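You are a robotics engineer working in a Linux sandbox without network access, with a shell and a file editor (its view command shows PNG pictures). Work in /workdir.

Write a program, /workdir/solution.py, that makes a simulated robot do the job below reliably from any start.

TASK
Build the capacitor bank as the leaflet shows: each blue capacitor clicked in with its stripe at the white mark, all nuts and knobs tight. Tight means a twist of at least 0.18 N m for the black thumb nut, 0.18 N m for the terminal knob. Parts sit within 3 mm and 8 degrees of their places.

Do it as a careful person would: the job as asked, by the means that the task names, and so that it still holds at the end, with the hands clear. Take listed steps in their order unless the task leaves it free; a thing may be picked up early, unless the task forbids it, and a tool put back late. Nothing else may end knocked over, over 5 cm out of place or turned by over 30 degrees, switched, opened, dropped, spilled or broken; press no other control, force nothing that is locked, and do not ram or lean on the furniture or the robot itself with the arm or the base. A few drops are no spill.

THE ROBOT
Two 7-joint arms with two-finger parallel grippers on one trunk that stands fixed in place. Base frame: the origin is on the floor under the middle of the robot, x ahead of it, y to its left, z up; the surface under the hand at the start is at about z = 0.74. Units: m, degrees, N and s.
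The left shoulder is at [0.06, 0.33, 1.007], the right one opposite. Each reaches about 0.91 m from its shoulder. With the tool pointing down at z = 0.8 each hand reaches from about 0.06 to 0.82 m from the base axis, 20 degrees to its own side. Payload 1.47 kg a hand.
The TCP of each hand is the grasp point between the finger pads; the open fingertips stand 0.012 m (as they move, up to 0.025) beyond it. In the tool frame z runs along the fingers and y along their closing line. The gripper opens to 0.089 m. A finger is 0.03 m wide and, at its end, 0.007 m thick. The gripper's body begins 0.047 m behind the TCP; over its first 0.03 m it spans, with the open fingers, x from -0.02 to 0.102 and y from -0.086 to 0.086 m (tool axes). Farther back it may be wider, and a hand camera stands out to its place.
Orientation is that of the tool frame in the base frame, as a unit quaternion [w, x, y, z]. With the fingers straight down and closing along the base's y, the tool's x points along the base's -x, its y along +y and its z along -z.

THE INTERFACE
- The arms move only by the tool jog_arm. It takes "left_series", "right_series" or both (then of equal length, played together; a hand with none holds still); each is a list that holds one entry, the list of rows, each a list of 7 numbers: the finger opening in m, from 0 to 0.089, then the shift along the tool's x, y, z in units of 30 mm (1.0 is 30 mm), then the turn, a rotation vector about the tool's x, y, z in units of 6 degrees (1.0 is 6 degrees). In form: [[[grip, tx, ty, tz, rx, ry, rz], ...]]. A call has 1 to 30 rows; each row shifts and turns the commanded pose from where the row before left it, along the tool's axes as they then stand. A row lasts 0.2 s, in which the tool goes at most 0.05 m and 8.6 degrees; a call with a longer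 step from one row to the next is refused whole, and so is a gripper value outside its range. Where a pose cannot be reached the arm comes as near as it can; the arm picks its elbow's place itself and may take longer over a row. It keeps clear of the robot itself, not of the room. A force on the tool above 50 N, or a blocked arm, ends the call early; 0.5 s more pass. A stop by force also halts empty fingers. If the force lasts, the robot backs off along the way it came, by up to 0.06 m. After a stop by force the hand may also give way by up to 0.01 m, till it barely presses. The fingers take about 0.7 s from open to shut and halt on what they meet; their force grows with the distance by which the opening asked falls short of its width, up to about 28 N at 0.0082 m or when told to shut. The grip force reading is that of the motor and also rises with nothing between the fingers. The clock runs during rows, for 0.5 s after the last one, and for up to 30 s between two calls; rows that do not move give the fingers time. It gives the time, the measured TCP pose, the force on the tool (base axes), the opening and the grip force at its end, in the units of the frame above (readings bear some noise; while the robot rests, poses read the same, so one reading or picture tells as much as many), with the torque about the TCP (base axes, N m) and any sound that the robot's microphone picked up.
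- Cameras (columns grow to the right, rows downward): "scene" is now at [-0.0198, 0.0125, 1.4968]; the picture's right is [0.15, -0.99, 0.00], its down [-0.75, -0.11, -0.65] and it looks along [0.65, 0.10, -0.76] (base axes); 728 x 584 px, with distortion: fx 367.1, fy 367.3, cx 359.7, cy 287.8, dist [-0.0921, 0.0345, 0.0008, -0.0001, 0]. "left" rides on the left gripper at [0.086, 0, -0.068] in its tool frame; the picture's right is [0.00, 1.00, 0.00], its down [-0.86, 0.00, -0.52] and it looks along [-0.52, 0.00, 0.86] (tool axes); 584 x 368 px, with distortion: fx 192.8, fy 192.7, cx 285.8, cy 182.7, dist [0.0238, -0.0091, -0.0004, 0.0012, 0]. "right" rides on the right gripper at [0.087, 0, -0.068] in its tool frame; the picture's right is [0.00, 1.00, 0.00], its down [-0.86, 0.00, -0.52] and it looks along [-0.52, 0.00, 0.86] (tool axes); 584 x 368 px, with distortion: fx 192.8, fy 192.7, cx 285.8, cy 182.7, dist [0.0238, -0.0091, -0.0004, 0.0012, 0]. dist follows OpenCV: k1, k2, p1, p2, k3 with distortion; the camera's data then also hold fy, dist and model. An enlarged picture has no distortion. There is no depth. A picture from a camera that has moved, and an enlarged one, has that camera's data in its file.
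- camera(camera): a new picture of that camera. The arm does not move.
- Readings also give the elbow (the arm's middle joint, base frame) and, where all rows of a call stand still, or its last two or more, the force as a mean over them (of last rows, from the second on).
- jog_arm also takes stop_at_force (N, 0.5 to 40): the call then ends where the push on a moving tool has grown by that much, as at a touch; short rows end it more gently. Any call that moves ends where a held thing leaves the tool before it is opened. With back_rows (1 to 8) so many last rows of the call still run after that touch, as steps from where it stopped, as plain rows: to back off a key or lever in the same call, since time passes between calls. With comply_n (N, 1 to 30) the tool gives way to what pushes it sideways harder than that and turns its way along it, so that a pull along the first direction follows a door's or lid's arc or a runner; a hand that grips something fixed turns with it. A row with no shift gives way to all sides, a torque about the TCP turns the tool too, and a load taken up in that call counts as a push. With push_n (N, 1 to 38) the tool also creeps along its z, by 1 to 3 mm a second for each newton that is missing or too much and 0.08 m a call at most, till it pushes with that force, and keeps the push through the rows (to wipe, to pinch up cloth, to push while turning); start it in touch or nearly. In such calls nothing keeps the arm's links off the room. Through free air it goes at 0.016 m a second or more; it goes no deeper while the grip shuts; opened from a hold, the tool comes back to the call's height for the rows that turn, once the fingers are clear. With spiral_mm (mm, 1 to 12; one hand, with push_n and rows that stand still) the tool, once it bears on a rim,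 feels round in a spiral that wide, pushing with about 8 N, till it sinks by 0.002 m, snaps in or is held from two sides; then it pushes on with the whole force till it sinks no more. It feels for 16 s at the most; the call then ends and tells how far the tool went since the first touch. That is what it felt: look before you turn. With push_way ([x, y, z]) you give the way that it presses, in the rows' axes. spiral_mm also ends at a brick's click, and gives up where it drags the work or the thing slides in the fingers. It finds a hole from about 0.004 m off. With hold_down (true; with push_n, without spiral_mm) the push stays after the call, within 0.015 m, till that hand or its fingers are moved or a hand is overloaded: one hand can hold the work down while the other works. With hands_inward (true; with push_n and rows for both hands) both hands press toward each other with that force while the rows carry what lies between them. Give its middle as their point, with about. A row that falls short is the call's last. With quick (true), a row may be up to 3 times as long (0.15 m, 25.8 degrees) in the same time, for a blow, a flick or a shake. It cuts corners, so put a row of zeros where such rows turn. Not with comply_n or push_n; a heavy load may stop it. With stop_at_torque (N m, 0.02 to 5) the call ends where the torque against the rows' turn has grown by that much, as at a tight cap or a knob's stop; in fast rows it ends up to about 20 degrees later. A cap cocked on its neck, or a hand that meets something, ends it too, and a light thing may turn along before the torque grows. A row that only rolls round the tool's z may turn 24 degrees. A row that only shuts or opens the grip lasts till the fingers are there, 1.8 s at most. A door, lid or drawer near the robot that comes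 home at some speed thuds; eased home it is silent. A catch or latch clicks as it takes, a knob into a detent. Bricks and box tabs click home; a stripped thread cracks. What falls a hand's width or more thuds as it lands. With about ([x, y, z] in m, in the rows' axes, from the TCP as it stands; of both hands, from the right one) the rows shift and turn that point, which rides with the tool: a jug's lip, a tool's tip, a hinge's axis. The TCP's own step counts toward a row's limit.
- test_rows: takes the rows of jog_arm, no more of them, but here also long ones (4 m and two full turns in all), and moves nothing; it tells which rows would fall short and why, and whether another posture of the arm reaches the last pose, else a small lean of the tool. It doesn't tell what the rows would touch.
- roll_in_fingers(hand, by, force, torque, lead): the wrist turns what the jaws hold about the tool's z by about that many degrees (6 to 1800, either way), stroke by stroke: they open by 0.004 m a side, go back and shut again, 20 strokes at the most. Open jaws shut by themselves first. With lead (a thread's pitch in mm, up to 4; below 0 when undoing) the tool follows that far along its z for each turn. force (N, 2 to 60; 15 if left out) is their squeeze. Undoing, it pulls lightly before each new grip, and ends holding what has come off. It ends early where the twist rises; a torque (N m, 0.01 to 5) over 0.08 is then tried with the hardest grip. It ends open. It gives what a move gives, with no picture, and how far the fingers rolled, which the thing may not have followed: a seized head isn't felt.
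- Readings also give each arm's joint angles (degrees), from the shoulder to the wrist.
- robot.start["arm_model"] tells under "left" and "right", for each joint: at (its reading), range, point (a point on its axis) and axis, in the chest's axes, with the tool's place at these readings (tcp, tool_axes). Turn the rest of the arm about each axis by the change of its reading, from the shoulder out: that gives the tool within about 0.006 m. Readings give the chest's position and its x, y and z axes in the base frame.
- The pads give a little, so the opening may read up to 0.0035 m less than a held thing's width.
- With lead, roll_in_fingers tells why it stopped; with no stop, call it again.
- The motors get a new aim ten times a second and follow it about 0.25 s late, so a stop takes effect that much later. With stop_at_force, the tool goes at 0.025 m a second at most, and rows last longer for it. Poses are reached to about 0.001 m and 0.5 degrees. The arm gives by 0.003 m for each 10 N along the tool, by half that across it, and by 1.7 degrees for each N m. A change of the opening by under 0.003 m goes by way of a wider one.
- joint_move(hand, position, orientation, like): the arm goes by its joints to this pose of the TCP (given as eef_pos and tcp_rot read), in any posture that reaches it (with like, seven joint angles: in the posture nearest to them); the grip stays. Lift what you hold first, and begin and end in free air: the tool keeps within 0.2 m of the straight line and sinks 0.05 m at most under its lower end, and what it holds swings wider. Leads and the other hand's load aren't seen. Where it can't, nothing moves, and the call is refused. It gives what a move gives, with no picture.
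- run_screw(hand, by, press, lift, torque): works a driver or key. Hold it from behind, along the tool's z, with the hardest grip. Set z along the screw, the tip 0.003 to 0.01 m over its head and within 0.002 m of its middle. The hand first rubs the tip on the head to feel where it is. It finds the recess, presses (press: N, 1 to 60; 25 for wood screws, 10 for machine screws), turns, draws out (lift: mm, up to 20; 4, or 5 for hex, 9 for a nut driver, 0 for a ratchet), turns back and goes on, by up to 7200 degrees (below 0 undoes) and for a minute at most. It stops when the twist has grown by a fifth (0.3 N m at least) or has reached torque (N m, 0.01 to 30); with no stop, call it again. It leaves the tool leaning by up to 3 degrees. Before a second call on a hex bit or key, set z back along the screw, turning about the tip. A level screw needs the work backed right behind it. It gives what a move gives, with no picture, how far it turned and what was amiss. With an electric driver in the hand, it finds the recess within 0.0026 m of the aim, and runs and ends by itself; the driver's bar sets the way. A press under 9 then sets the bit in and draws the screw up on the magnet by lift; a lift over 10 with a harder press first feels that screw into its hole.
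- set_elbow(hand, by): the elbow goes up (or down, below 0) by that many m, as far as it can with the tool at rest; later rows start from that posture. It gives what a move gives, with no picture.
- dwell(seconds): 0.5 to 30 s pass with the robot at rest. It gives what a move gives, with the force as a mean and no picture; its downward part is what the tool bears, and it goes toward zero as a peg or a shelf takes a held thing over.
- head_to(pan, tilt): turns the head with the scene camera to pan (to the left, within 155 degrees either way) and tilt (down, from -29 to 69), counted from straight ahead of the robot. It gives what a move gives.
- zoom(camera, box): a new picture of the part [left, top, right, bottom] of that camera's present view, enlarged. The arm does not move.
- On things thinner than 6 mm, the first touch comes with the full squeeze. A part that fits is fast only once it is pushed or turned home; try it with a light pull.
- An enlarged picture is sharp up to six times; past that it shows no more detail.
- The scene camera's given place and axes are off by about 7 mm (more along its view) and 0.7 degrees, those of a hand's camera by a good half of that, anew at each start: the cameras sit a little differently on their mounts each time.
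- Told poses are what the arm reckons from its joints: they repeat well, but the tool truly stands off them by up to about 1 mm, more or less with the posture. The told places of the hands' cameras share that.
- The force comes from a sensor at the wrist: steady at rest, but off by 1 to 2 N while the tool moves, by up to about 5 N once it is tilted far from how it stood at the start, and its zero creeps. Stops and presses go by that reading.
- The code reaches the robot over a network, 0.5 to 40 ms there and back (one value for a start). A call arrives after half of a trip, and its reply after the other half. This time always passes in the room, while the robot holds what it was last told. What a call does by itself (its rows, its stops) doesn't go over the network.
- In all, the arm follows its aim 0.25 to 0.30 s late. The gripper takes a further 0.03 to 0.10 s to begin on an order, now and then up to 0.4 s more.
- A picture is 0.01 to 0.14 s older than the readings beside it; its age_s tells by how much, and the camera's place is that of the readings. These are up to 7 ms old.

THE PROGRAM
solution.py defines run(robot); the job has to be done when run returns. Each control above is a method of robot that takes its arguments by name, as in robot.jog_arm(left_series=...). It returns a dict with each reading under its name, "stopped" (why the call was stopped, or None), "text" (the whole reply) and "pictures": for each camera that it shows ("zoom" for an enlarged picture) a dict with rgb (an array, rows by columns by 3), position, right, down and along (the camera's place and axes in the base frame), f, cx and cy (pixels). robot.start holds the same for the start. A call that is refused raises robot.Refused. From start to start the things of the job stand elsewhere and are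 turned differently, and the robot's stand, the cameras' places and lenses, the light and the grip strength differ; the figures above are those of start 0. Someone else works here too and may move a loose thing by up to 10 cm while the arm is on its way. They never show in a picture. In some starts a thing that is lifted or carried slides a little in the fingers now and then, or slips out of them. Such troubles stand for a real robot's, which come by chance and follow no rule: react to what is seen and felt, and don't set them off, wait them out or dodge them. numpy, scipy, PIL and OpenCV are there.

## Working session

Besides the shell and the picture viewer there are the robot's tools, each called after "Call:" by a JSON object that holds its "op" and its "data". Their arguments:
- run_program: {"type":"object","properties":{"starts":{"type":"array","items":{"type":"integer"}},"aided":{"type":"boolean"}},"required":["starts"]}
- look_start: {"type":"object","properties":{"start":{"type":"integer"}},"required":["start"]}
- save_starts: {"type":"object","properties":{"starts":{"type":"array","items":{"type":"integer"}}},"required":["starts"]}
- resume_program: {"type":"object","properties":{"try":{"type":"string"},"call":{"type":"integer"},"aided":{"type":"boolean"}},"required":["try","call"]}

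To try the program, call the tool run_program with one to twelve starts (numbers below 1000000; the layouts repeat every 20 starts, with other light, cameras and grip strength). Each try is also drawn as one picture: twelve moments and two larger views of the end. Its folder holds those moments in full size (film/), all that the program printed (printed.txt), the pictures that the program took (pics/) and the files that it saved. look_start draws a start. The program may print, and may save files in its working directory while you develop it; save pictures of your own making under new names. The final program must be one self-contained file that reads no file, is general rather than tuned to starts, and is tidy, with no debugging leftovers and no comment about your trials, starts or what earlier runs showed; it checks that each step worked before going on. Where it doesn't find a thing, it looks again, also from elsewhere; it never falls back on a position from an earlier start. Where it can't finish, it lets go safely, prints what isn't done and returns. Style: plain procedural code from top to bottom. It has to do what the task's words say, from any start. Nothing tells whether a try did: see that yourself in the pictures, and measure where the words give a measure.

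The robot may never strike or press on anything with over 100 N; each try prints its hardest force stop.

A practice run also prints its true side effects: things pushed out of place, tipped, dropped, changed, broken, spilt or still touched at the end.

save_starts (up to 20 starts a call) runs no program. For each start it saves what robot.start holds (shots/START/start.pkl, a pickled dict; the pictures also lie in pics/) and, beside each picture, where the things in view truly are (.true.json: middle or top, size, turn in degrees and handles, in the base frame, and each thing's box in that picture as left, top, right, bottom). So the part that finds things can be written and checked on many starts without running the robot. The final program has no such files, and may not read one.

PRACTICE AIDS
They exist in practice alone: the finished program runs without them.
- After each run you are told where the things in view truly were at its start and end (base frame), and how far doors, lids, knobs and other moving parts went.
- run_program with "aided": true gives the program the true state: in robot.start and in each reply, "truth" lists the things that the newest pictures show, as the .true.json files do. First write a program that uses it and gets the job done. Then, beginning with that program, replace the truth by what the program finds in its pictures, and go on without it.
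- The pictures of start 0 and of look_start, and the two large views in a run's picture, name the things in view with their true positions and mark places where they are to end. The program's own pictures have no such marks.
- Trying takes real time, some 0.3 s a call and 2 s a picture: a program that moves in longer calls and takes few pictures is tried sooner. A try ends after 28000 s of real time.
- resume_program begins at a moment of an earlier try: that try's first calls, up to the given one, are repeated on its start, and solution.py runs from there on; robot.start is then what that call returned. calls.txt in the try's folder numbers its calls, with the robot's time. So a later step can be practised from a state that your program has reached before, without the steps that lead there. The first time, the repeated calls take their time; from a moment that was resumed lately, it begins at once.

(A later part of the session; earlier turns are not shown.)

```bash
cd /workdir/dev; cat src/a_model.py src/b_see.py
```

```text
"""Builds the capacitor bank that the leaflet shows.

Lengths are in mm and angles in degrees. A pose is a 4x4 matrix in the base frame, with z counted
from the bench top. Every thing is a dict with its kind and its pose; a part's origin is in its
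underside. The scene camera finds the things, the hand cameras measure them.
"""
import contextlib
import functools
import itertools

import cv2
import numpy as np
from numpy.linalg import inv, norm
from scipy.optimize import least_squares
from scipy.spatial.transform import Rotation

BENCH = np.array([0.0, 0.0, 740.0])
SHOULDER = {"left": np.array([60.0, 330.0, 267.0]), "right": np.array([60.0, -330.0, 267.0])}
RANDOM = np.random.default_rng(0)


# ---------------------------------------------------------------- poses

def pose(x=0.0, y=0.0, z=0.0, yaw=0.0):
    c, s = np.cos(np.radians(yaw)), np.sin(np.radians(yaw))
    return np.array([[c, -s, 0, x], [s, c, 0, y], [0, 0, 1, z], [0, 0, 0, 1]])


def frame(axes, origin):
    out = np.eye(4)
    out[:3, :3], out[:3, 3] = axes, origin
    return out


def motion(steps):
    """Poses from steps, each a shift and a rotation vector."""
    steps = np.asarray(steps, float)
    flat = steps.reshape(-1, 6)
    out = np.tile(np.eye(4), (len(flat), 1, 1))
    out[:, :3, :3] = Rotation.from_rotvec(np.radians(flat[:, 3:])).as_matrix()
    out[:, :3, 3] = flat[:, :3]
    return out.reshape(steps.shape[:-1] + (4, 4))


def step_of(at):
    return np.r_[at[:3, 3], Rotation.from_matrix(at[:3, :3]).as_rotvec(degrees=True)]


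def placed(poses, points):
    return np.asarray(points, float) @ np.swapaxes(poses[..., :3, :3], -1, -2) + poses[..., None, :3, 3]


def wrap(angle):
    return (angle + 180) % 360 - 180


def direction(vector):
    return np.degrees(np.arctan2(vector[1], vector[0]))


def lean_of(at):
    """The angle between a part's own z and the vertical."""
    return np.degrees(np.arccos(np.clip(at[2, 2], -1, 1)))


def tool_pose(position, heading, tilt=0.0):
    """Fingers down and the camera's side towards heading; a tilt above 0 lifts the camera."""
    return pose(*position, heading) @ np.diag([1.0, -1, -1, 1]) @ motion([0, 0, 0, 0, tilt, 0])


def heading_of(tool):
    return direction(tool[:2, 1]) + 90


# ---------------------------------------------------------------- the parts' shapes

STOCK = {"strap": 1, "snubber": 1, "capacitor": 6, "red bar": 1, "blue bar": 1, "red knob": 1, "blue knob": 1, "nut": 2}
THREADED = ("nut", "red knob", "blue knob")
ROUND = ("capacitor", *THREADED)
COLOURS = ["blue", "red", "copper", "yellow", "black", "white", "green", "mat"]
CUPS = [(x, y) for y in (58, -4) for x in (-52, 0, 52)]


def block(x0, x1, y0, y1, z0, z1, colour):
    (x0, x1), (y0, y1) = sorted((x0, x1)), sorted((y0, y1))
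    return np.array([[x0, y0], [x1, y0], [x1, y1], [x0, y1]], float), z0, z1, colour


def rod(x, y, radius, z0, z1, colour):
    angles = np.arange(16) * np.pi / 8
    return np.c_[x + radius * np.cos(angles), y + radius * np.sin(angles)], z0, z1, colour


def bar_solids(colour):
    return [block(-11, 34, -10, 10, 0, 4, "copper"), block(34, 70, -10.5, 10.5, 0, 4.2, colour),
            block(65.5, 70, -10.5, 10.5, 4.2, 22, colour), block(66, 69.5, -10, 10, 22, 34, "copper")]


def knob_solids(colour):
    return [rod(0, 0, 7, 0, 9, "yellow"), rod(0, 0, 13, 9, 22.8, colour)]


def board_solids():
    solids = [block(-116, 116, -96, 96, 0, 3, "white"), block(-110, 110, -90, 90, 3, 14, "green")]
    for x, y in CUPS:
        solids += [rod(x, y, 21, 14, 24, "black"), block(x - 8, x + 8, y - 26, y - 21, 14, 24, "white")]
    for side, colour in ((-1, "red"), (1, "blue")):
        solids += [rod(92 * side, 27, 6, 14, 64, "copper"), rod(92 * side, 27, 3, 64, 82.5, "white"),
                   block(55 * side, 103 * side, -79, -55, 14, 34, colour),
                   block(31 * side, 55 * side, -78, -56, 14, 34, "copper"),
                   rod(43 * side, -67, 3, 34, 48.2, "white")]
    return solids


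SOLIDS = {
    "board": board_solids(),
    "leaflet": [block(-210, 210, 12 * k - 96, 96 - 12 * k, 33 * k, 33 * k + 33, "white") for k in range(8)],
    "strap": [block(-106, 106, -20, 20, 0, 10, "yellow")],
    "snubber": [block(-23, 23, -13, 13, 0, 34, "yellow"), block(-53, -23, -9, 9, 23, 24, "white"),
                block(23, 53, -9, 9, 23, 24, "white")],
    "capacitor": [rod(0, 0, 17.4, 0, 50, "blue"), rod(0, 0, 9.5, 49, 50.1, "white"),
                  block(-6.5, 6.5, -17.5, -9.5, 2, 50.1, "white")],
    "red bar": bar_solids("red"),
    "blue bar": bar_solids("blue"),
    "red knob": knob_solids("red"),
    "blue knob": knob_solids("blue"),
    "nut": [rod(0, 0, 6.8, 0, 5, "yellow"), rod(0, 0, 13, 5, 16, "black")],
}
MAIN_COLOUR = {"board": "green", "leaflet": "white", "strap": "yellow", "snubber": "yellow",
               "capacitor": "blue", "red bar": "red", "blue bar": "blue", "red knob": "red",
               "blue knob": "blue", "nut": "black"}


def corners(solid):
    outline, z0, z1, _ = solid
    return np.vstack([np.c_[outline, np.full(len(outline), z)] for z in (z0, z1)])


def within(outline, points):
    sides = np.roll(outline, -1, 0) - outline
    offsets = points[:, None, :2] - outline
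    return (sides[:, 0] * offsets[..., 1] >= sides[:, 1] * offsets[..., 0]).all(1)


def spread(low, high, pitch):
    count = max(1, round((high - low) / pitch))
    return low + (np.arange(count) + 0.5) * (high - low) / count, (high - low) / count


def skin(solids, pitch):
    """Samples of the outer surface, as rows of point, normal, area and colour."""
    out = []
    for solid in solids:
        outline, z0, z1, colour = solid
        (xs, dx), (ys, dy) = (spread(outline[:, k].min(), outline[:, k].max(), pitch) for k in (0, 1))
        grid = np.array(list(itertools.product(xs, ys)))
        rows = [[x, y, z, 0, 0, up, dx * dy] for x, y in grid[within(outline, grid)] for z, up in ((z0, -1), (z1, 1))]
        zs, dz = spread(z0, z1, pitch)
        for start, end in zip(outline, np.roll(outline, -1, 0)):
            along = (end - start) / norm(end - start)
            lengths, dl = spread(0, norm(end - start), pitch)
            rows += [[*(start + t * along), z, along[1], -along[0], 0, dl * dz] for t in lengths for z in zs]
        rows = np.c_[rows, np.full(len(rows), COLOURS.index(colour))]
        for other in solids:
            probe = rows[:, :3] + 0.05 * rows[:, 3:6]
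            rows = rows[~(within(other[0], probe) & (probe[:, 2] > other[1]) & (probe[:, 2] < other[2]))]
        out.append(rows)
    return np.vstack(out)


CORNERS = {kind: np.vstack([corners(solid) for solid in solids]) for kind, solids in SOLIDS.items()}
MIDDLE = {kind: (points.min(0) + points.max(0)) / 2 for kind, points in CORNERS.items()}
SIZE = {kind: norm(points - MIDDLE[kind], axis=1).max() for kind, points in CORNERS.items()}
SKIN = {kind: skin(solids, 2.5 + SIZE[kind] / 14) for kind, solids in SOLIDS.items()}
# The leaflet is known by its foot: a white strip with the mat round it.
SKIN["leaflet"] = skin([block(-210, 210, -96, -56, 0, 1, "white"), block(-250, 250, -136, -56, 0, 0.5, "mat")], 9)


def middle_of(thing):
    return placed(thing["pose"], [MIDDLE[thing["kind"]]])[0]


# An edge sample is a point, its outward normal, the colour weights that are higher inside than
# outside, and where it shows: on the side far from the camera, the near side, or on any.
FAR, NEAR, ANY = -1, 1, 0
BLUER, REDDER, WARMER = (0, -1, 1), (1, -1, 0), (1, 0, -1)
LIGHTER, DARKER, HOLLOW = (1, 0, 0), (0, -1, 0), (-0.5, -0.3, -0.3)


def ring(x, y, z, radius, weights, shows, count):
    angles = (np.arange(count) + 0.5) * 2 * np.pi / count
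    return [[x + radius * c, y + radius * s, z, c, s, 0, *weights, shows] for c, s in zip(np.cos(angles), np.sin(angles))]


def border(x0, x1, y0, y1, z, weights, shows, count, skip=None):
    """A rectangle's sides, without the one whose outward normal has the x given as skip."""
    (x0, x1), rows = sorted((x0, x1)), []
    for t in np.linspace(0.15, 0.85, count):
        x, y = x0 + t * (x1 - x0), y0 + t * (y1 - y0)
        rows += [[x, y0, z, 0, -1], [x, y1, z, 0, 1], [x0, y, z, -1, 0], [x1, y, z, 1, 0]]
    return [[*row, 0, *weights, shows] for row in rows if row[3] != skip]


def board_edges():
    rows = []
    for x, y in CUPS:
        for pad in (y - 6, y + 6):
            rows += border(x - 4.56, x + 4.56, pad - 2.07, pad + 2.07, 14.2, LIGHTER, ANY, 2)
        wall = ring(x, y, 14, 20.85, DARKER, NEAR, 24) + ring(x, y, 23.6, 20.85, DARKER, FAR, 24)
        rows += [row for row in wall if row[4] > -0.8]
        rows += border(x - 8.05, x + 8.05, y - 26.05, y - 21, 23, LIGHTER, FAR, 3)
    for side, weights in ((-1, REDDER), (1, BLUER)):
        rows += border(55 * side, 103 * side, -79.05, -54.95, 32.86, weights, FAR, 8, -side)
        rows += border(55 * side, 102 * side, -79.05, -54.95, 14.9, weights, NEAR, 8, -side)
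        rows += border(31 * side, 55 * side, -78.04, -55.96, 32.7, WARMER, FAR, 5, side)
        rows += ring(104 * side, -33, 14.84, 2.85, LIGHTER, ANY, 10) + ring(104 * side, 84, 14.84, 2.85, LIGHTER, ANY, 10)
    return rows


def bar_edges(weights):
    return (border(-11, 34, -9.9, 9.9, 3.9, WARMER, FAR, 12, 1) + ring(0, 0, 4, 3.7, (-1, 0, 0), ANY, 20)
            + ring(22, 0, 4, 3.1, (-1, 0, 0), ANY, 20) + border(34, 70, -10.5, 10.5, 4.1, weights, FAR, 8, 1)
            + border(34, 70, -10.5, 10.5, 0.5, weights, NEAR, 8, -1) + border(66, 69.5, -9.8, 9.8, 33.7, WARMER, FAR, 4))


def knob_edges(weights, low, high, top):
    return (ring(0, 0, high, 13.1, weights, FAR, 40) + ring(0, 0, low, 13.1, weights, NEAR, 40)
            + ring(0, 0, top, 3.28, HOLLOW, ANY, 32))


EDGES = {kind: np.array(rows, float) for kind, rows in {
    "board": board_edges(),
    "strap": border(-106, 106, -20, 20, 9.7, WARMER, FAR, 20) + border(-106, 106, -20, 20, 0.3, WARMER, NEAR, 20)
    + ring(-92, 0, 10, 3.6, HOLLOW, ANY, 20) + ring(92, 0, 10, 3.6, HOLLOW, ANY, 20),
    "snubber": border(-23, 23, -13, 13, 31.4, WARMER, FAR, 10) + border(-23, 23, -13, 13, 1.4, WARMER, NEAR, 10)
    + sum((border(23 * side, 52.8 * side, -8.85, 8.85, 24, LIGHTER, FAR, 8, -side)
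           + ring(43 * side, 0, 24, 3.8, HOLLOW, ANY, 20) for side in (-1, 1)), []),
    "capacitor": ring(0, 0, 49.2, 17.4, BLUER, FAR, 48) + ring(0, 0, 1.6, 17.4, BLUER, NEAR, 48)
    + ring(0, 0, 50, 9.47, (0, 1, -1), ANY, 40),
    "red bar": bar_edges(REDDER),
    "blue bar": bar_edges(BLUER),
    "red knob": knob_edges(REDDER, 9.6, 21.6, 22.8),
    "blue knob": knob_edges(BLUER, 9.6, 21.6, 22.8),
    "nut": knob_edges(DARKER, 5.5, 14.1, 16),
}.items()}


def tip_reach(width):
    """How far the fingertips stand beyond the TCP at this opening."""
    return np.sqrt(55 ** 2 - (width / 2 - 9) ** 2) - 30


def hand_solids(width):
    """The fingers with their links, the gripper's body, the camera and the wrist, in the tool frame."""
    tip, pad = tip_reach(width), width / 2
    solids = [block(-22, 102, -86, 86, -80, -47, "black"), block(66, 114, -47, 47, -100, -56, "black"),
              rod(0, 0, 55, -300, -80, "black")]
    for side in (-1, 1):
        for thickness, low, high in ((7, 0, 11), (13, 11, 30), (20, 30, 44), (31, 44, 57), (43, 57, 72)):
            solids.append(block(-15, 15, side * pad, side * (pad + thickness), tip - high, tip - low, "black"))
    return solids


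# ---------------------------------------------------------------- pictures

def new_view(rgb, camera, focal, centre, cover=()):
    """A picture with its colour maps; cover lists the point sets whose hulls hide the bench."""
    smooth = cv2.GaussianBlur(rgb.astype(np.float32), (0, 0), 0.7)
    view = {"rgb": smooth, "pose": camera, "f": focal, "centre": np.array(centre, float)}
    view["open"] = 1 - painted(view, cover, 1.5)
    red, green, blue = cv2.split(smooth + 8)
    r, b, light = np.log(red / green), np.log(blue / green), np.maximum(np.maximum(red, green), blue)
    grey = ramp(r, -0.36, -0.24) * ramp(r, 0.2, 0.1) * ramp(b, -0.24, -0.14) * ramp(b, 0.3, 0.2)
    teal = ramp(r, -0.3, -0.42) * ramp(b, 0.2, 0.1)
    dim = light / np.average(light, weights=teal + 1e-3)
    dark = np.maximum(ramp(dim, 0.62, 0.48) * ramp(r, -0.66, -0.5), ramp(dim, 0.36, 0.26)) * ramp(abs(b), 0.3, 0.2) * ramp(r, 0.3, 0.15)
    shares = {
        "blue": ramp(b, 0.15, 0.3),
        "red": ramp(r, 0.35, 0.6) * ramp(b, -0.4, -0.25),
        "copper": ramp(r, -0.05, 0.1) * ramp(b, -0.1, -0.25),
        "yellow": ramp(r, -0.35, -0.2) * ramp(r, 0.35, 0.2) * ramp(b, -0.14, -0.24),
        "black": np.maximum(grey * ramp(dim, 1.1, 0.9), dark),
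        "white": grey * ramp(dim, 0.45, 0.7),
        "green": teal * (1 - dark) * ramp(b, -0.24, -0.34),
        "mat": teal * (1 - dark) * ramp(b, -0.34, -0.24),
    }
    view["colours"] = {colour: share * view["open"] for colour, share in shares.items()}
    return view


def ramp(values, zero, one):
    return np.clip((values - zero) / (one - zero), 0, 1)


def project(view, points):
    local = placed(inv(view["pose"]), points)
    depth = np.maximum(local[..., 2], 1)
    return view["f"] * local[..., :2] / depth[..., None] + view["centre"], depth


def in_picture(view, pixels, margin=0):
    height, width = view["rgb"].shape[:2]
    return ((pixels >= margin) & (pixels <= (width - 1 - margin, height - 1 - margin))).all(-1)


def sample(image, pixels):
    pixels = pixels.astype(np.float32)
    return cv2.remap(image, pixels[..., 0], pixels[..., 1], cv2.INTER_LINEAR, borderMode=cv2.BORDER_REPLICATE)


def point_at(view, pixel, height):
    ray = view["pose"][:3, :3] @ np.r_[(np.asarray(pixel) - view["centre"]) / view["f"], 1]
    return view["pose"][:3, 3] + ray * (height - view["pose"][2, 3]) / min(ray[2], -0.05)


def painted(view, hulls, margin):
    """A mask of the pixels that these point sets, grown by the margin, cover."""
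    mask = np.zeros(view["rgb"].shape[:2], np.uint8)
    for points in hulls:
        pixels, depth = project(view, points)
        if depth.min() > 8:
            hull = cv2.convexHull(pixels.round().astype(np.int32))
            cv2.fillConvexPoly(mask, hull, 1)
            cv2.polylines(mask, [hull], True, 1, 1 + round(2 * margin * view["f"] / depth.mean()))
    return mask.astype(np.float32)


def hulls_of(things, colours=COLOURS):
    return [placed(thing["pose"], corners(solid)) for thing in things for solid in SOLIDS[thing["kind"]] if solid[3] in colours]


GRID_LOW, GRID_SHAPE = np.array([-100, -1100]), (2200, 1400)


def height_map(things, margin=0):
    """The top of these things over each square mm of the bench."""
    heights = np.zeros(GRID_SHAPE, np.int16)
    for points in sorted(hulls_of(things), key=lambda points: points[:, 2].max()):
        hull = cv2.convexHull((points[:, :2] - GRID_LOW).round().astype(np.int32))
        cv2.fillConvexPoly(heights, hull, round(points[:, 2].max()))
        if margin:
            cv2.polylines(heights, [hull], True, round(points[:, 2].max()), 2 * margin)
< truncated lines 344-361 >
...---------------------------------------- finding things by their colours

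ALIKE = {"copper": ("copper", "yellow"), "yellow": ("copper", "yellow"), "black": ("black", "white"), "white": ("black", "white")}


def evidence(view, kind, others):
    """For each colour of this kind, a map that is 1 where it shows and no other thing explains it, -1 on bare ground."""
    shares, own = view["colours"], [COLOURS[k] for k in np.unique(SKIN[kind][:, 7].astype(int))]
    ground = sum(shares[colour] for colour in ("mat", "green") if colour not in own)
    printed = painted(view, hulls_of([thing for thing in others if thing["kind"] == "leaflet"]), 4)
    glare = 0.35 * shares["white"] * (1 - painted(view, hulls_of(others), 1.5))
    maps = np.zeros((len(COLOURS), *glare.shape), np.float32)
    for colour in own:
        explained = np.maximum(printed, painted(view, hulls_of(others, ALIKE.get(colour, [colour])), 1.5))
        maps[COLOURS.index(colour)] = np.maximum(shares[colour] * (1 - explained), glare) - ground
    return maps


def agreement(kind, poses, views, maps):
    """For each pose, the evidence in the pixels that the part would cover, and their number."""
    points, normals, areas, colours = np.split(SKIN[kind], (3, 6, 7), 1)
    total, covered = np.zeros(len(poses)), np.zeros(len(poses)) + 1e-6
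    for view, layers in zip(views, maps):
        seen = inv(view["pose"]) @ poses
        local = placed(seen, points)
        depth = np.maximum(local[..., 2], 10)
        facing = np.maximum(-(normals @ np.swapaxes(seen[:, :3, :3], 1, 2) * local).sum(2), 0)
        pixels = view["f"] * local[..., :2] / depth[..., None] + view["centre"]
        weights = areas[:, 0] * facing / depth ** 3 * in_picture(view, pixels)
        cells = np.clip(pixels + 0.5, 0, np.array(layers.shape[:0:-1]) - 1).astype(int)
        total += (weights * layers[colours[:, 0].astype(int), cells[..., 1], cells[..., 0]]).sum(1)
        covered += weights.sum(1)
    return total, covered


def search_pose(kind, seeds, views, maps, scatter, on_bench=True, rounds=14):
    """The pose near the seeds that best fits the colours, with its share of agreeing pixels less that of its colour round it.

    The scatter of the trial shifts and turns, in base axes, shrinks from round to round.
    """
    best = np.array(seeds)
    for k in range(rounds):
        steps = RANDOM.normal(size=(len(best), 240 // len(best) + 8, 6)) * scatter * 0.06 ** (k / (rounds - 1))
        steps[:, 0] = 0
        middles = placed(best, [MIDDLE[kind]])
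        trials = motion(steps) @ best[:, None]
        trials[..., :3, 3] += middles + steps[..., :3] - placed(trials, [MIDDLE[kind]])[..., 0, :]
        lowest = placed(trials, CORNERS[kind])[..., 2].min(-1)
        trials[..., 2, 3] -= lowest if on_bench else np.minimum(lowest, 0)
        total, covered = (a.reshape(steps.shape[:2]) for a in agreement(kind, trials.reshape(-1, 4, 4), views, maps))
        order = np.argsort(-total.max(1))[:max(1, int(len(best) * 0.75))]
        picks = order, total.argmax(1)[order]
        best, share = trials[picks], total[picks] / covered[picks]
    hulls = hulls_of([{"kind": kind, "pose": best[0]}])
    halos = [layers[COLOURS.index(MAIN_COLOUR[kind])][painted(view, hulls, 7) > painted(view, hulls, 2)]
             for view, layers in zip(views, maps)]
    return best[0], share[0] - (kind in STOCK) * np.maximum(np.concatenate(halos + [[0]]), 0).mean()


def seeds_at(kind, point, upright=True):
    """Poses of a part about this point: upright ones, or ones on each of its sides."""
    turns = [(0, 0)] if upright else [(0, 0), (180, 0), (90, 0), (-90, 0), (0, 90), (0, -90)]
    yaws = range(0, 360, 30 if upright else 60)
    return [pose(*point, yaw) @ motion([0, 0, 0, *turn, 0]) @ pose(*-MIDDLE[kind]) for turn in turns for yaw in yaws]


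def blobs(view, kind, maps):
    """The middles of the patches of the kind's main colour, those of the most fitting size first."""
    mask = (maps[COLOURS.index(MAIN_COLOUR[kind])] > 0.5).astype(np.uint8)
    _, _, stats, centres = cv2.connectedComponentsWithStats(cv2.morphologyEx(mask, cv2.MORPH_OPEN, np.ones((2, 2))))
    expected = SKIN[kind][SKIN[kind][:, 7] == COLOURS.index(MAIN_COLOUR[kind]), 6].sum() / 4
    found = []
    for area, centre in zip(stats[1:, 4], centres[1:]):
        point = point_at(view, centre, 15)
        ratio = area * (project(view, [point])[1][0] / view["f"]) ** 2 / expected
        if ratio > 0.12 and room_to_edge(point) > 8:
            found.append((abs(np.log(ratio)), centre))
    return [centre for _, centre in sorted(found, key=lambda entry: entry[0])]


# ---------------------------------------------------------------- measuring things by their edges

def find_edges(view, edges, at, window):
    """For edge samples, the strongest fitting step of colour within the window across each."""
    points, outward = placed(at, edges[:, :3]), edges[:, 3:6] @ at[:3, :3].T
    pixels, depth = project(view, points)
    along = project(view, points + 0.1 * np.cross(at[:3, 2], outward))[0] - pixels
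    along /= norm(along, axis=1)[:, None] + 1e-9
    across = along[:, ::-1] * (1, -1)
    across *= np.sign(((project(view, points + 0.1 * outward)[0] - pixels) * across).sum(1))[:, None]
    reach = np.maximum(window * view["f"] / depth, 2)
    pitch = np.maximum(reach / 16, 0.35)
    offsets = np.arange(-20, 21) * pitch[:, None]
    line = pixels[:, None] + offsets[..., None] * across[:, None]
    profile = sum(sample(view["rgb"], line + k * along[:, None]) for k in (-1.5, 0, 1.5)) / 3
    profile = (profile * edges[:, None, 6:9]).sum(2)
    slope, offsets = profile[:, :-4] - profile[:, 4:], offsets[:, 2:-2]
    peak = (slope * np.exp(-0.5 * (offsets / reach[:, None]) ** 2))[:, 1:-1].argmax(1) + 1
    rows = np.arange(len(edges))
    before, top, after = (slope[rows, peak + k] for k in (-1, 0, 1))
    offset = offsets[rows, peak] + pitch * np.clip(0.5 * (before - after) / np.minimum(before - 2 * top + after, -1e-6), -0.5, 0.5)
    found = (top > 6) & (top >= before) & (top >= after)
    return edges[found, :3], (pixels + offset[:, None] * across)[found], across[found]


def fit_edges(kind, start, views, heights, doubt, axes=np.eye(3), windows=(3, 2, 1, 0.6, 0.5)):
    """Refines a pose, whose shifts and turns in these axes are in doubt by that much.

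    Returns the pose, the share of visible edge samples that fit it, and the doubt that remains.
    """
    pivot, change, at = frame(axes, start[:3, 3]), np.zeros(6), start
    for window in windows:
        matches, expected = [], 0
        for view in views:
            points, outward = placed(at, EDGES[kind][:, :3]), EDGES[kind][:, 3:6] @ at[:3, :3].T
            facing = ((view["pose"][:3, 3] - points) * outward).sum(1) * EDGES[kind][:, 9] >= 0
            edges = EDGES[kind][facing & in_sight(view, points, heights)]
            expected += len(edges)
            if len(edges):
                matches.append((view, *find_edges(view, edges, at, window)))
        for _ in range(3):
            normal, slope, fitting = np.diag(1 / np.square(doubt)), -change / np.square(doubt), 0
            for view, points, targets, across in matches:
                world = placed(at, points)
                pixels, depth = project(view, world)
                inward = -((pixels - view["centre"]) * across).sum(1) / view["f"]
                pull = np.c_[across, inward] @ view["pose"][:3, :3].T @ axes * (view["f"] / depth)[:, None]
                jacobian = np.c_[pull, np.radians(np.cross((world - at[:3, 3]) @ axes, pull))]
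                misses = ((targets - pixels) * across).sum(1)
                noise = np.maximum(0.3 * window * view["f"] / depth, 0.45)
                weights = 0.25 / (noise ** 2 + misses ** 2)
                normal += jacobian.T @ (jacobian * weights[:, None])
                slope += jacobian.T @ (misses * weights)
                fitting += (abs(misses) < 2 * noise).sum()
            change = change + np.linalg.solve(normal, slope)
            at = pivot @ motion(change) @ inv(pivot) @ start
    return at, fitting / max(expected, 20), np.sqrt(np.diag(inv(normal)))


def top_of_capacitor(view, at, radii):
    """The colours on circles about a capacitor's top, by radius and by degree from its x."""
    angles = np.radians(np.arange(360))
    points = np.stack([np.outer(radii, np.cos(angles)), np.outer(radii, np.sin(angles)), np.full((len(radii), 360), 50)], -1)
    return sample(view["rgb"], project(view, placed(at, points))[0])


def turned_to_stripe(view, at):
    """The capacitor's pose turned so that its white sector is at -y, and how clearly that shows."""
    colours = top_of_capacitor(view, at, np.arange(11, 16)).mean(0) + 8
    whiteness = np.log(colours[:, 0] / colours[:, 2])
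    sector = np.convolve(np.tile(whiteness, 3), np.ones(45) / 45, "same")[360:720]
    peak = sector.argmax()
    return at @ pose(yaw=peak + 90), sector[peak] - np.roll(sector, -peak)[50:310].max()


def turned_to_cross(view, at):
    """The capacitor's pose turned by the least angle that lays its axes on the cross in its top."""
    shade = top_of_capacitor(view, at, np.arange(2.5, 6.1, 0.5)).sum(2)
    arms = (shade / shade.mean(1)[:, None]).mean(0).reshape(4, 90).mean(0)
    return at @ pose(yaw=(np.convolve(np.tile(arms, 3), np.hanning(13), "same")[90:180].argmin() + 45) % 90 - 45)


# ---------------------------------------------------------------- what stands on the bench

THINGS = []
MIRAGES = []
WORLD = {}


def things_but(*left_out):
    return [thing for thing in THINGS if not any(thing is other for other in left_out)]


def loose(kind=None):
    return [thing for thing in THINGS if thing["kind"] in STOCK and "seat" not in thing and kind in (None, thing["kind"])]


def forget(thing):
    THINGS[:] = things_but(thing)


def missing(kind):
    return STOCK[kind] - sum(thing["kind"] == kind for thing in THINGS)


def room_to_edge(point):
    return cv2.pointPolygonTest(WORLD["outline"], (float(point[0]), float(point[1])), True)


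def find_bench(view):
    """Notes the outline of the mat, the board and the leaflet. Tells whether the board was there."""
    red, green, _ = cv2.split(view["rgb"] + 8)
    mask = cv2.morphologyEx(((view["colours"]["mat"] > 0.5) & (red < 0.64 * green)).astype(np.uint8), cv2.MORPH_OPEN, np.ones((5, 5)))
    contours, _ = cv2.findContours(mask, cv2.RETR_EXTERNAL, cv2.CHAIN_APPROX_SIMPLE)
    if not contours:
        return False
    hull = cv2.convexHull(max(contours, key=cv2.contourArea))[:, 0]
    WORLD["outline"] = np.array([point_at(view, pixel, 0)[:2] for pixel in hull], np.float32)
    maps = evidence(view, "board", [])
    fits = [search_pose("board", seeds_at("board", point_at(view, pixel, 14)), [view], [maps], (15, 15, 0, 0, 0, 12))
            for pixel in blobs(view, "board", maps)[:2]]
    at, share = max(fits, key=lambda fit: fit[1], default=(None, 0))
    if share < 0.5:
        return False
    at, _, _ = fit_edges("board", at, [view], height_map([]), (5, 5, 0.01, 0.01, 0.01, 2), windows=(6, 4, 3, 2))
    WORLD["board"] = {"kind": "board", "pose": at}
    seeds = [pose(at[0, 3] + x, at[1, 3] + y, 0, -90) for x in (250, 300, 350, 400) for y in range(-240, 241, 80)]
    maps = evidence(view, "leaflet", [WORLD["board"]])
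    at, share = search_pose("leaflet", seeds, [view], [maps], (30, 30, 0, 0, 0, 8), rounds=24)
    THINGS[:] = [WORLD["board"]] + [{"kind": "leaflet", "pose": at}] * bool(share > 0.5)
    return True


def on_mat(thing):
    return placed(thing["pose"], CORNERS[thing["kind"]])[:, 2].min() < 1.5


def recheck(view, radius=np.inf):
    """Follows the loose parts that this view shows within the radius. Forgets those that are gone, and tells whether any is."""
    heights, count = height_map([thing for thing in THINGS if thing["kind"] == "leaflet"]), len(THINGS)
    for thing in loose():
        kind, at, others = thing["kind"], thing["pose"], things_but(thing)
        if norm(middle_of(thing)[:2] - view["pose"][:2, 3]) > radius or in_sight(view, placed(at, CORNERS[kind]), heights).mean() < 0.9:
            continue
        found, share = search_pose(kind, [at], [view], [evidence(view, kind, others)], (3, 3, 0, 0, 0, 4), on_mat(thing), 8)
        hidden = sample(painted(view, hulls_of(others), 0), project(view, placed(at, SKIN[kind][None, :, :3]))[0]).mean()
        if share < 0.4 - hidden:
            forget(thing)
        elif share > 0.5:
            thing["pose"] = found
    return len(THINGS) < count


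def discover(view, radius=np.inf):
    """Adds the missing parts that this view shows within the radius, at rough poses."""
    for upright, least in ((True, 0.7), (True, 0.55), (False, 0.4)):
        for kind in STOCK:
            while missing(kind) > 0:
                maps, fits = evidence(view, kind, THINGS), []
                for pixel in blobs(view, kind, maps):
                    point = point_at(view, pixel, MIDDLE[kind][2])
                    if len(fits) > 3 or norm(point[:2] - view["pose"][:2, 3]) > radius:
                        continue
                    if upright:
                        fit = search_pose(kind, seeds_at(kind, point), [view], [maps], (10, 10, 0, 0, 0, 15))
                    else:
                        over = [point_at(view, pixel, height) for height in (32, 55, 80)]
                        seeds = sum((seeds_at(kind, place, False) for place in [point, *filter(over_board, over)]), [])
                        fit = search_pose(kind, seeds, [view], [maps], (8, 8, 3, 15, 15, 15), not any(map(over_board, over)), 18)
                    middle = placed(fit[0], [MIDDLE[kind]])[0]
                    if not (upright and over_board(middle)) and not any(kind == other and norm(middle - place) < 20 for other, place in MIRAGES):
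                        fits.append(fit)
                        if fit[1] > 0.85:
                            break
                at, share = max(fits, key=lambda fit: fit[1], default=(None, 0))
                if share < least:
                    break
                THINGS.append({"kind": kind, "pose": at})


def over_board(point):
    return bool((abs(placed(inv(WORLD["board"]["pose"]), [point])[0, :2]) < (118, 98)).all())


def mosaic(tiles):
    """One picture from enlarged parts of the same view, with its focal length and centre."""
    focal = min(tile["f"] for tile in tiles)
    spans = np.array([[(np.array(corner) - (tile["cx"], tile["cy"])) / tile["f"] * focal
                       for corner in ((0, 0), tile["rgb"].shape[1::-1])] for tile in tiles])
    centre = -spans[:, 0].min(0)
    size = (spans[:, 1].max(0) + centre).astype(int)
    rgb = np.zeros((size[1], size[0], 3), np.uint8)
    for tile, span in zip(tiles, spans):
        warp = np.c_[np.eye(2) * focal / tile["f"], span[0] + centre]
        cv2.warpAffine(np.ascontiguousarray(tile["rgb"]), warp, tuple(size), rgb, borderMode=cv2.BORDER_TRANSPARENT)
    return rgb, focal, centre
```

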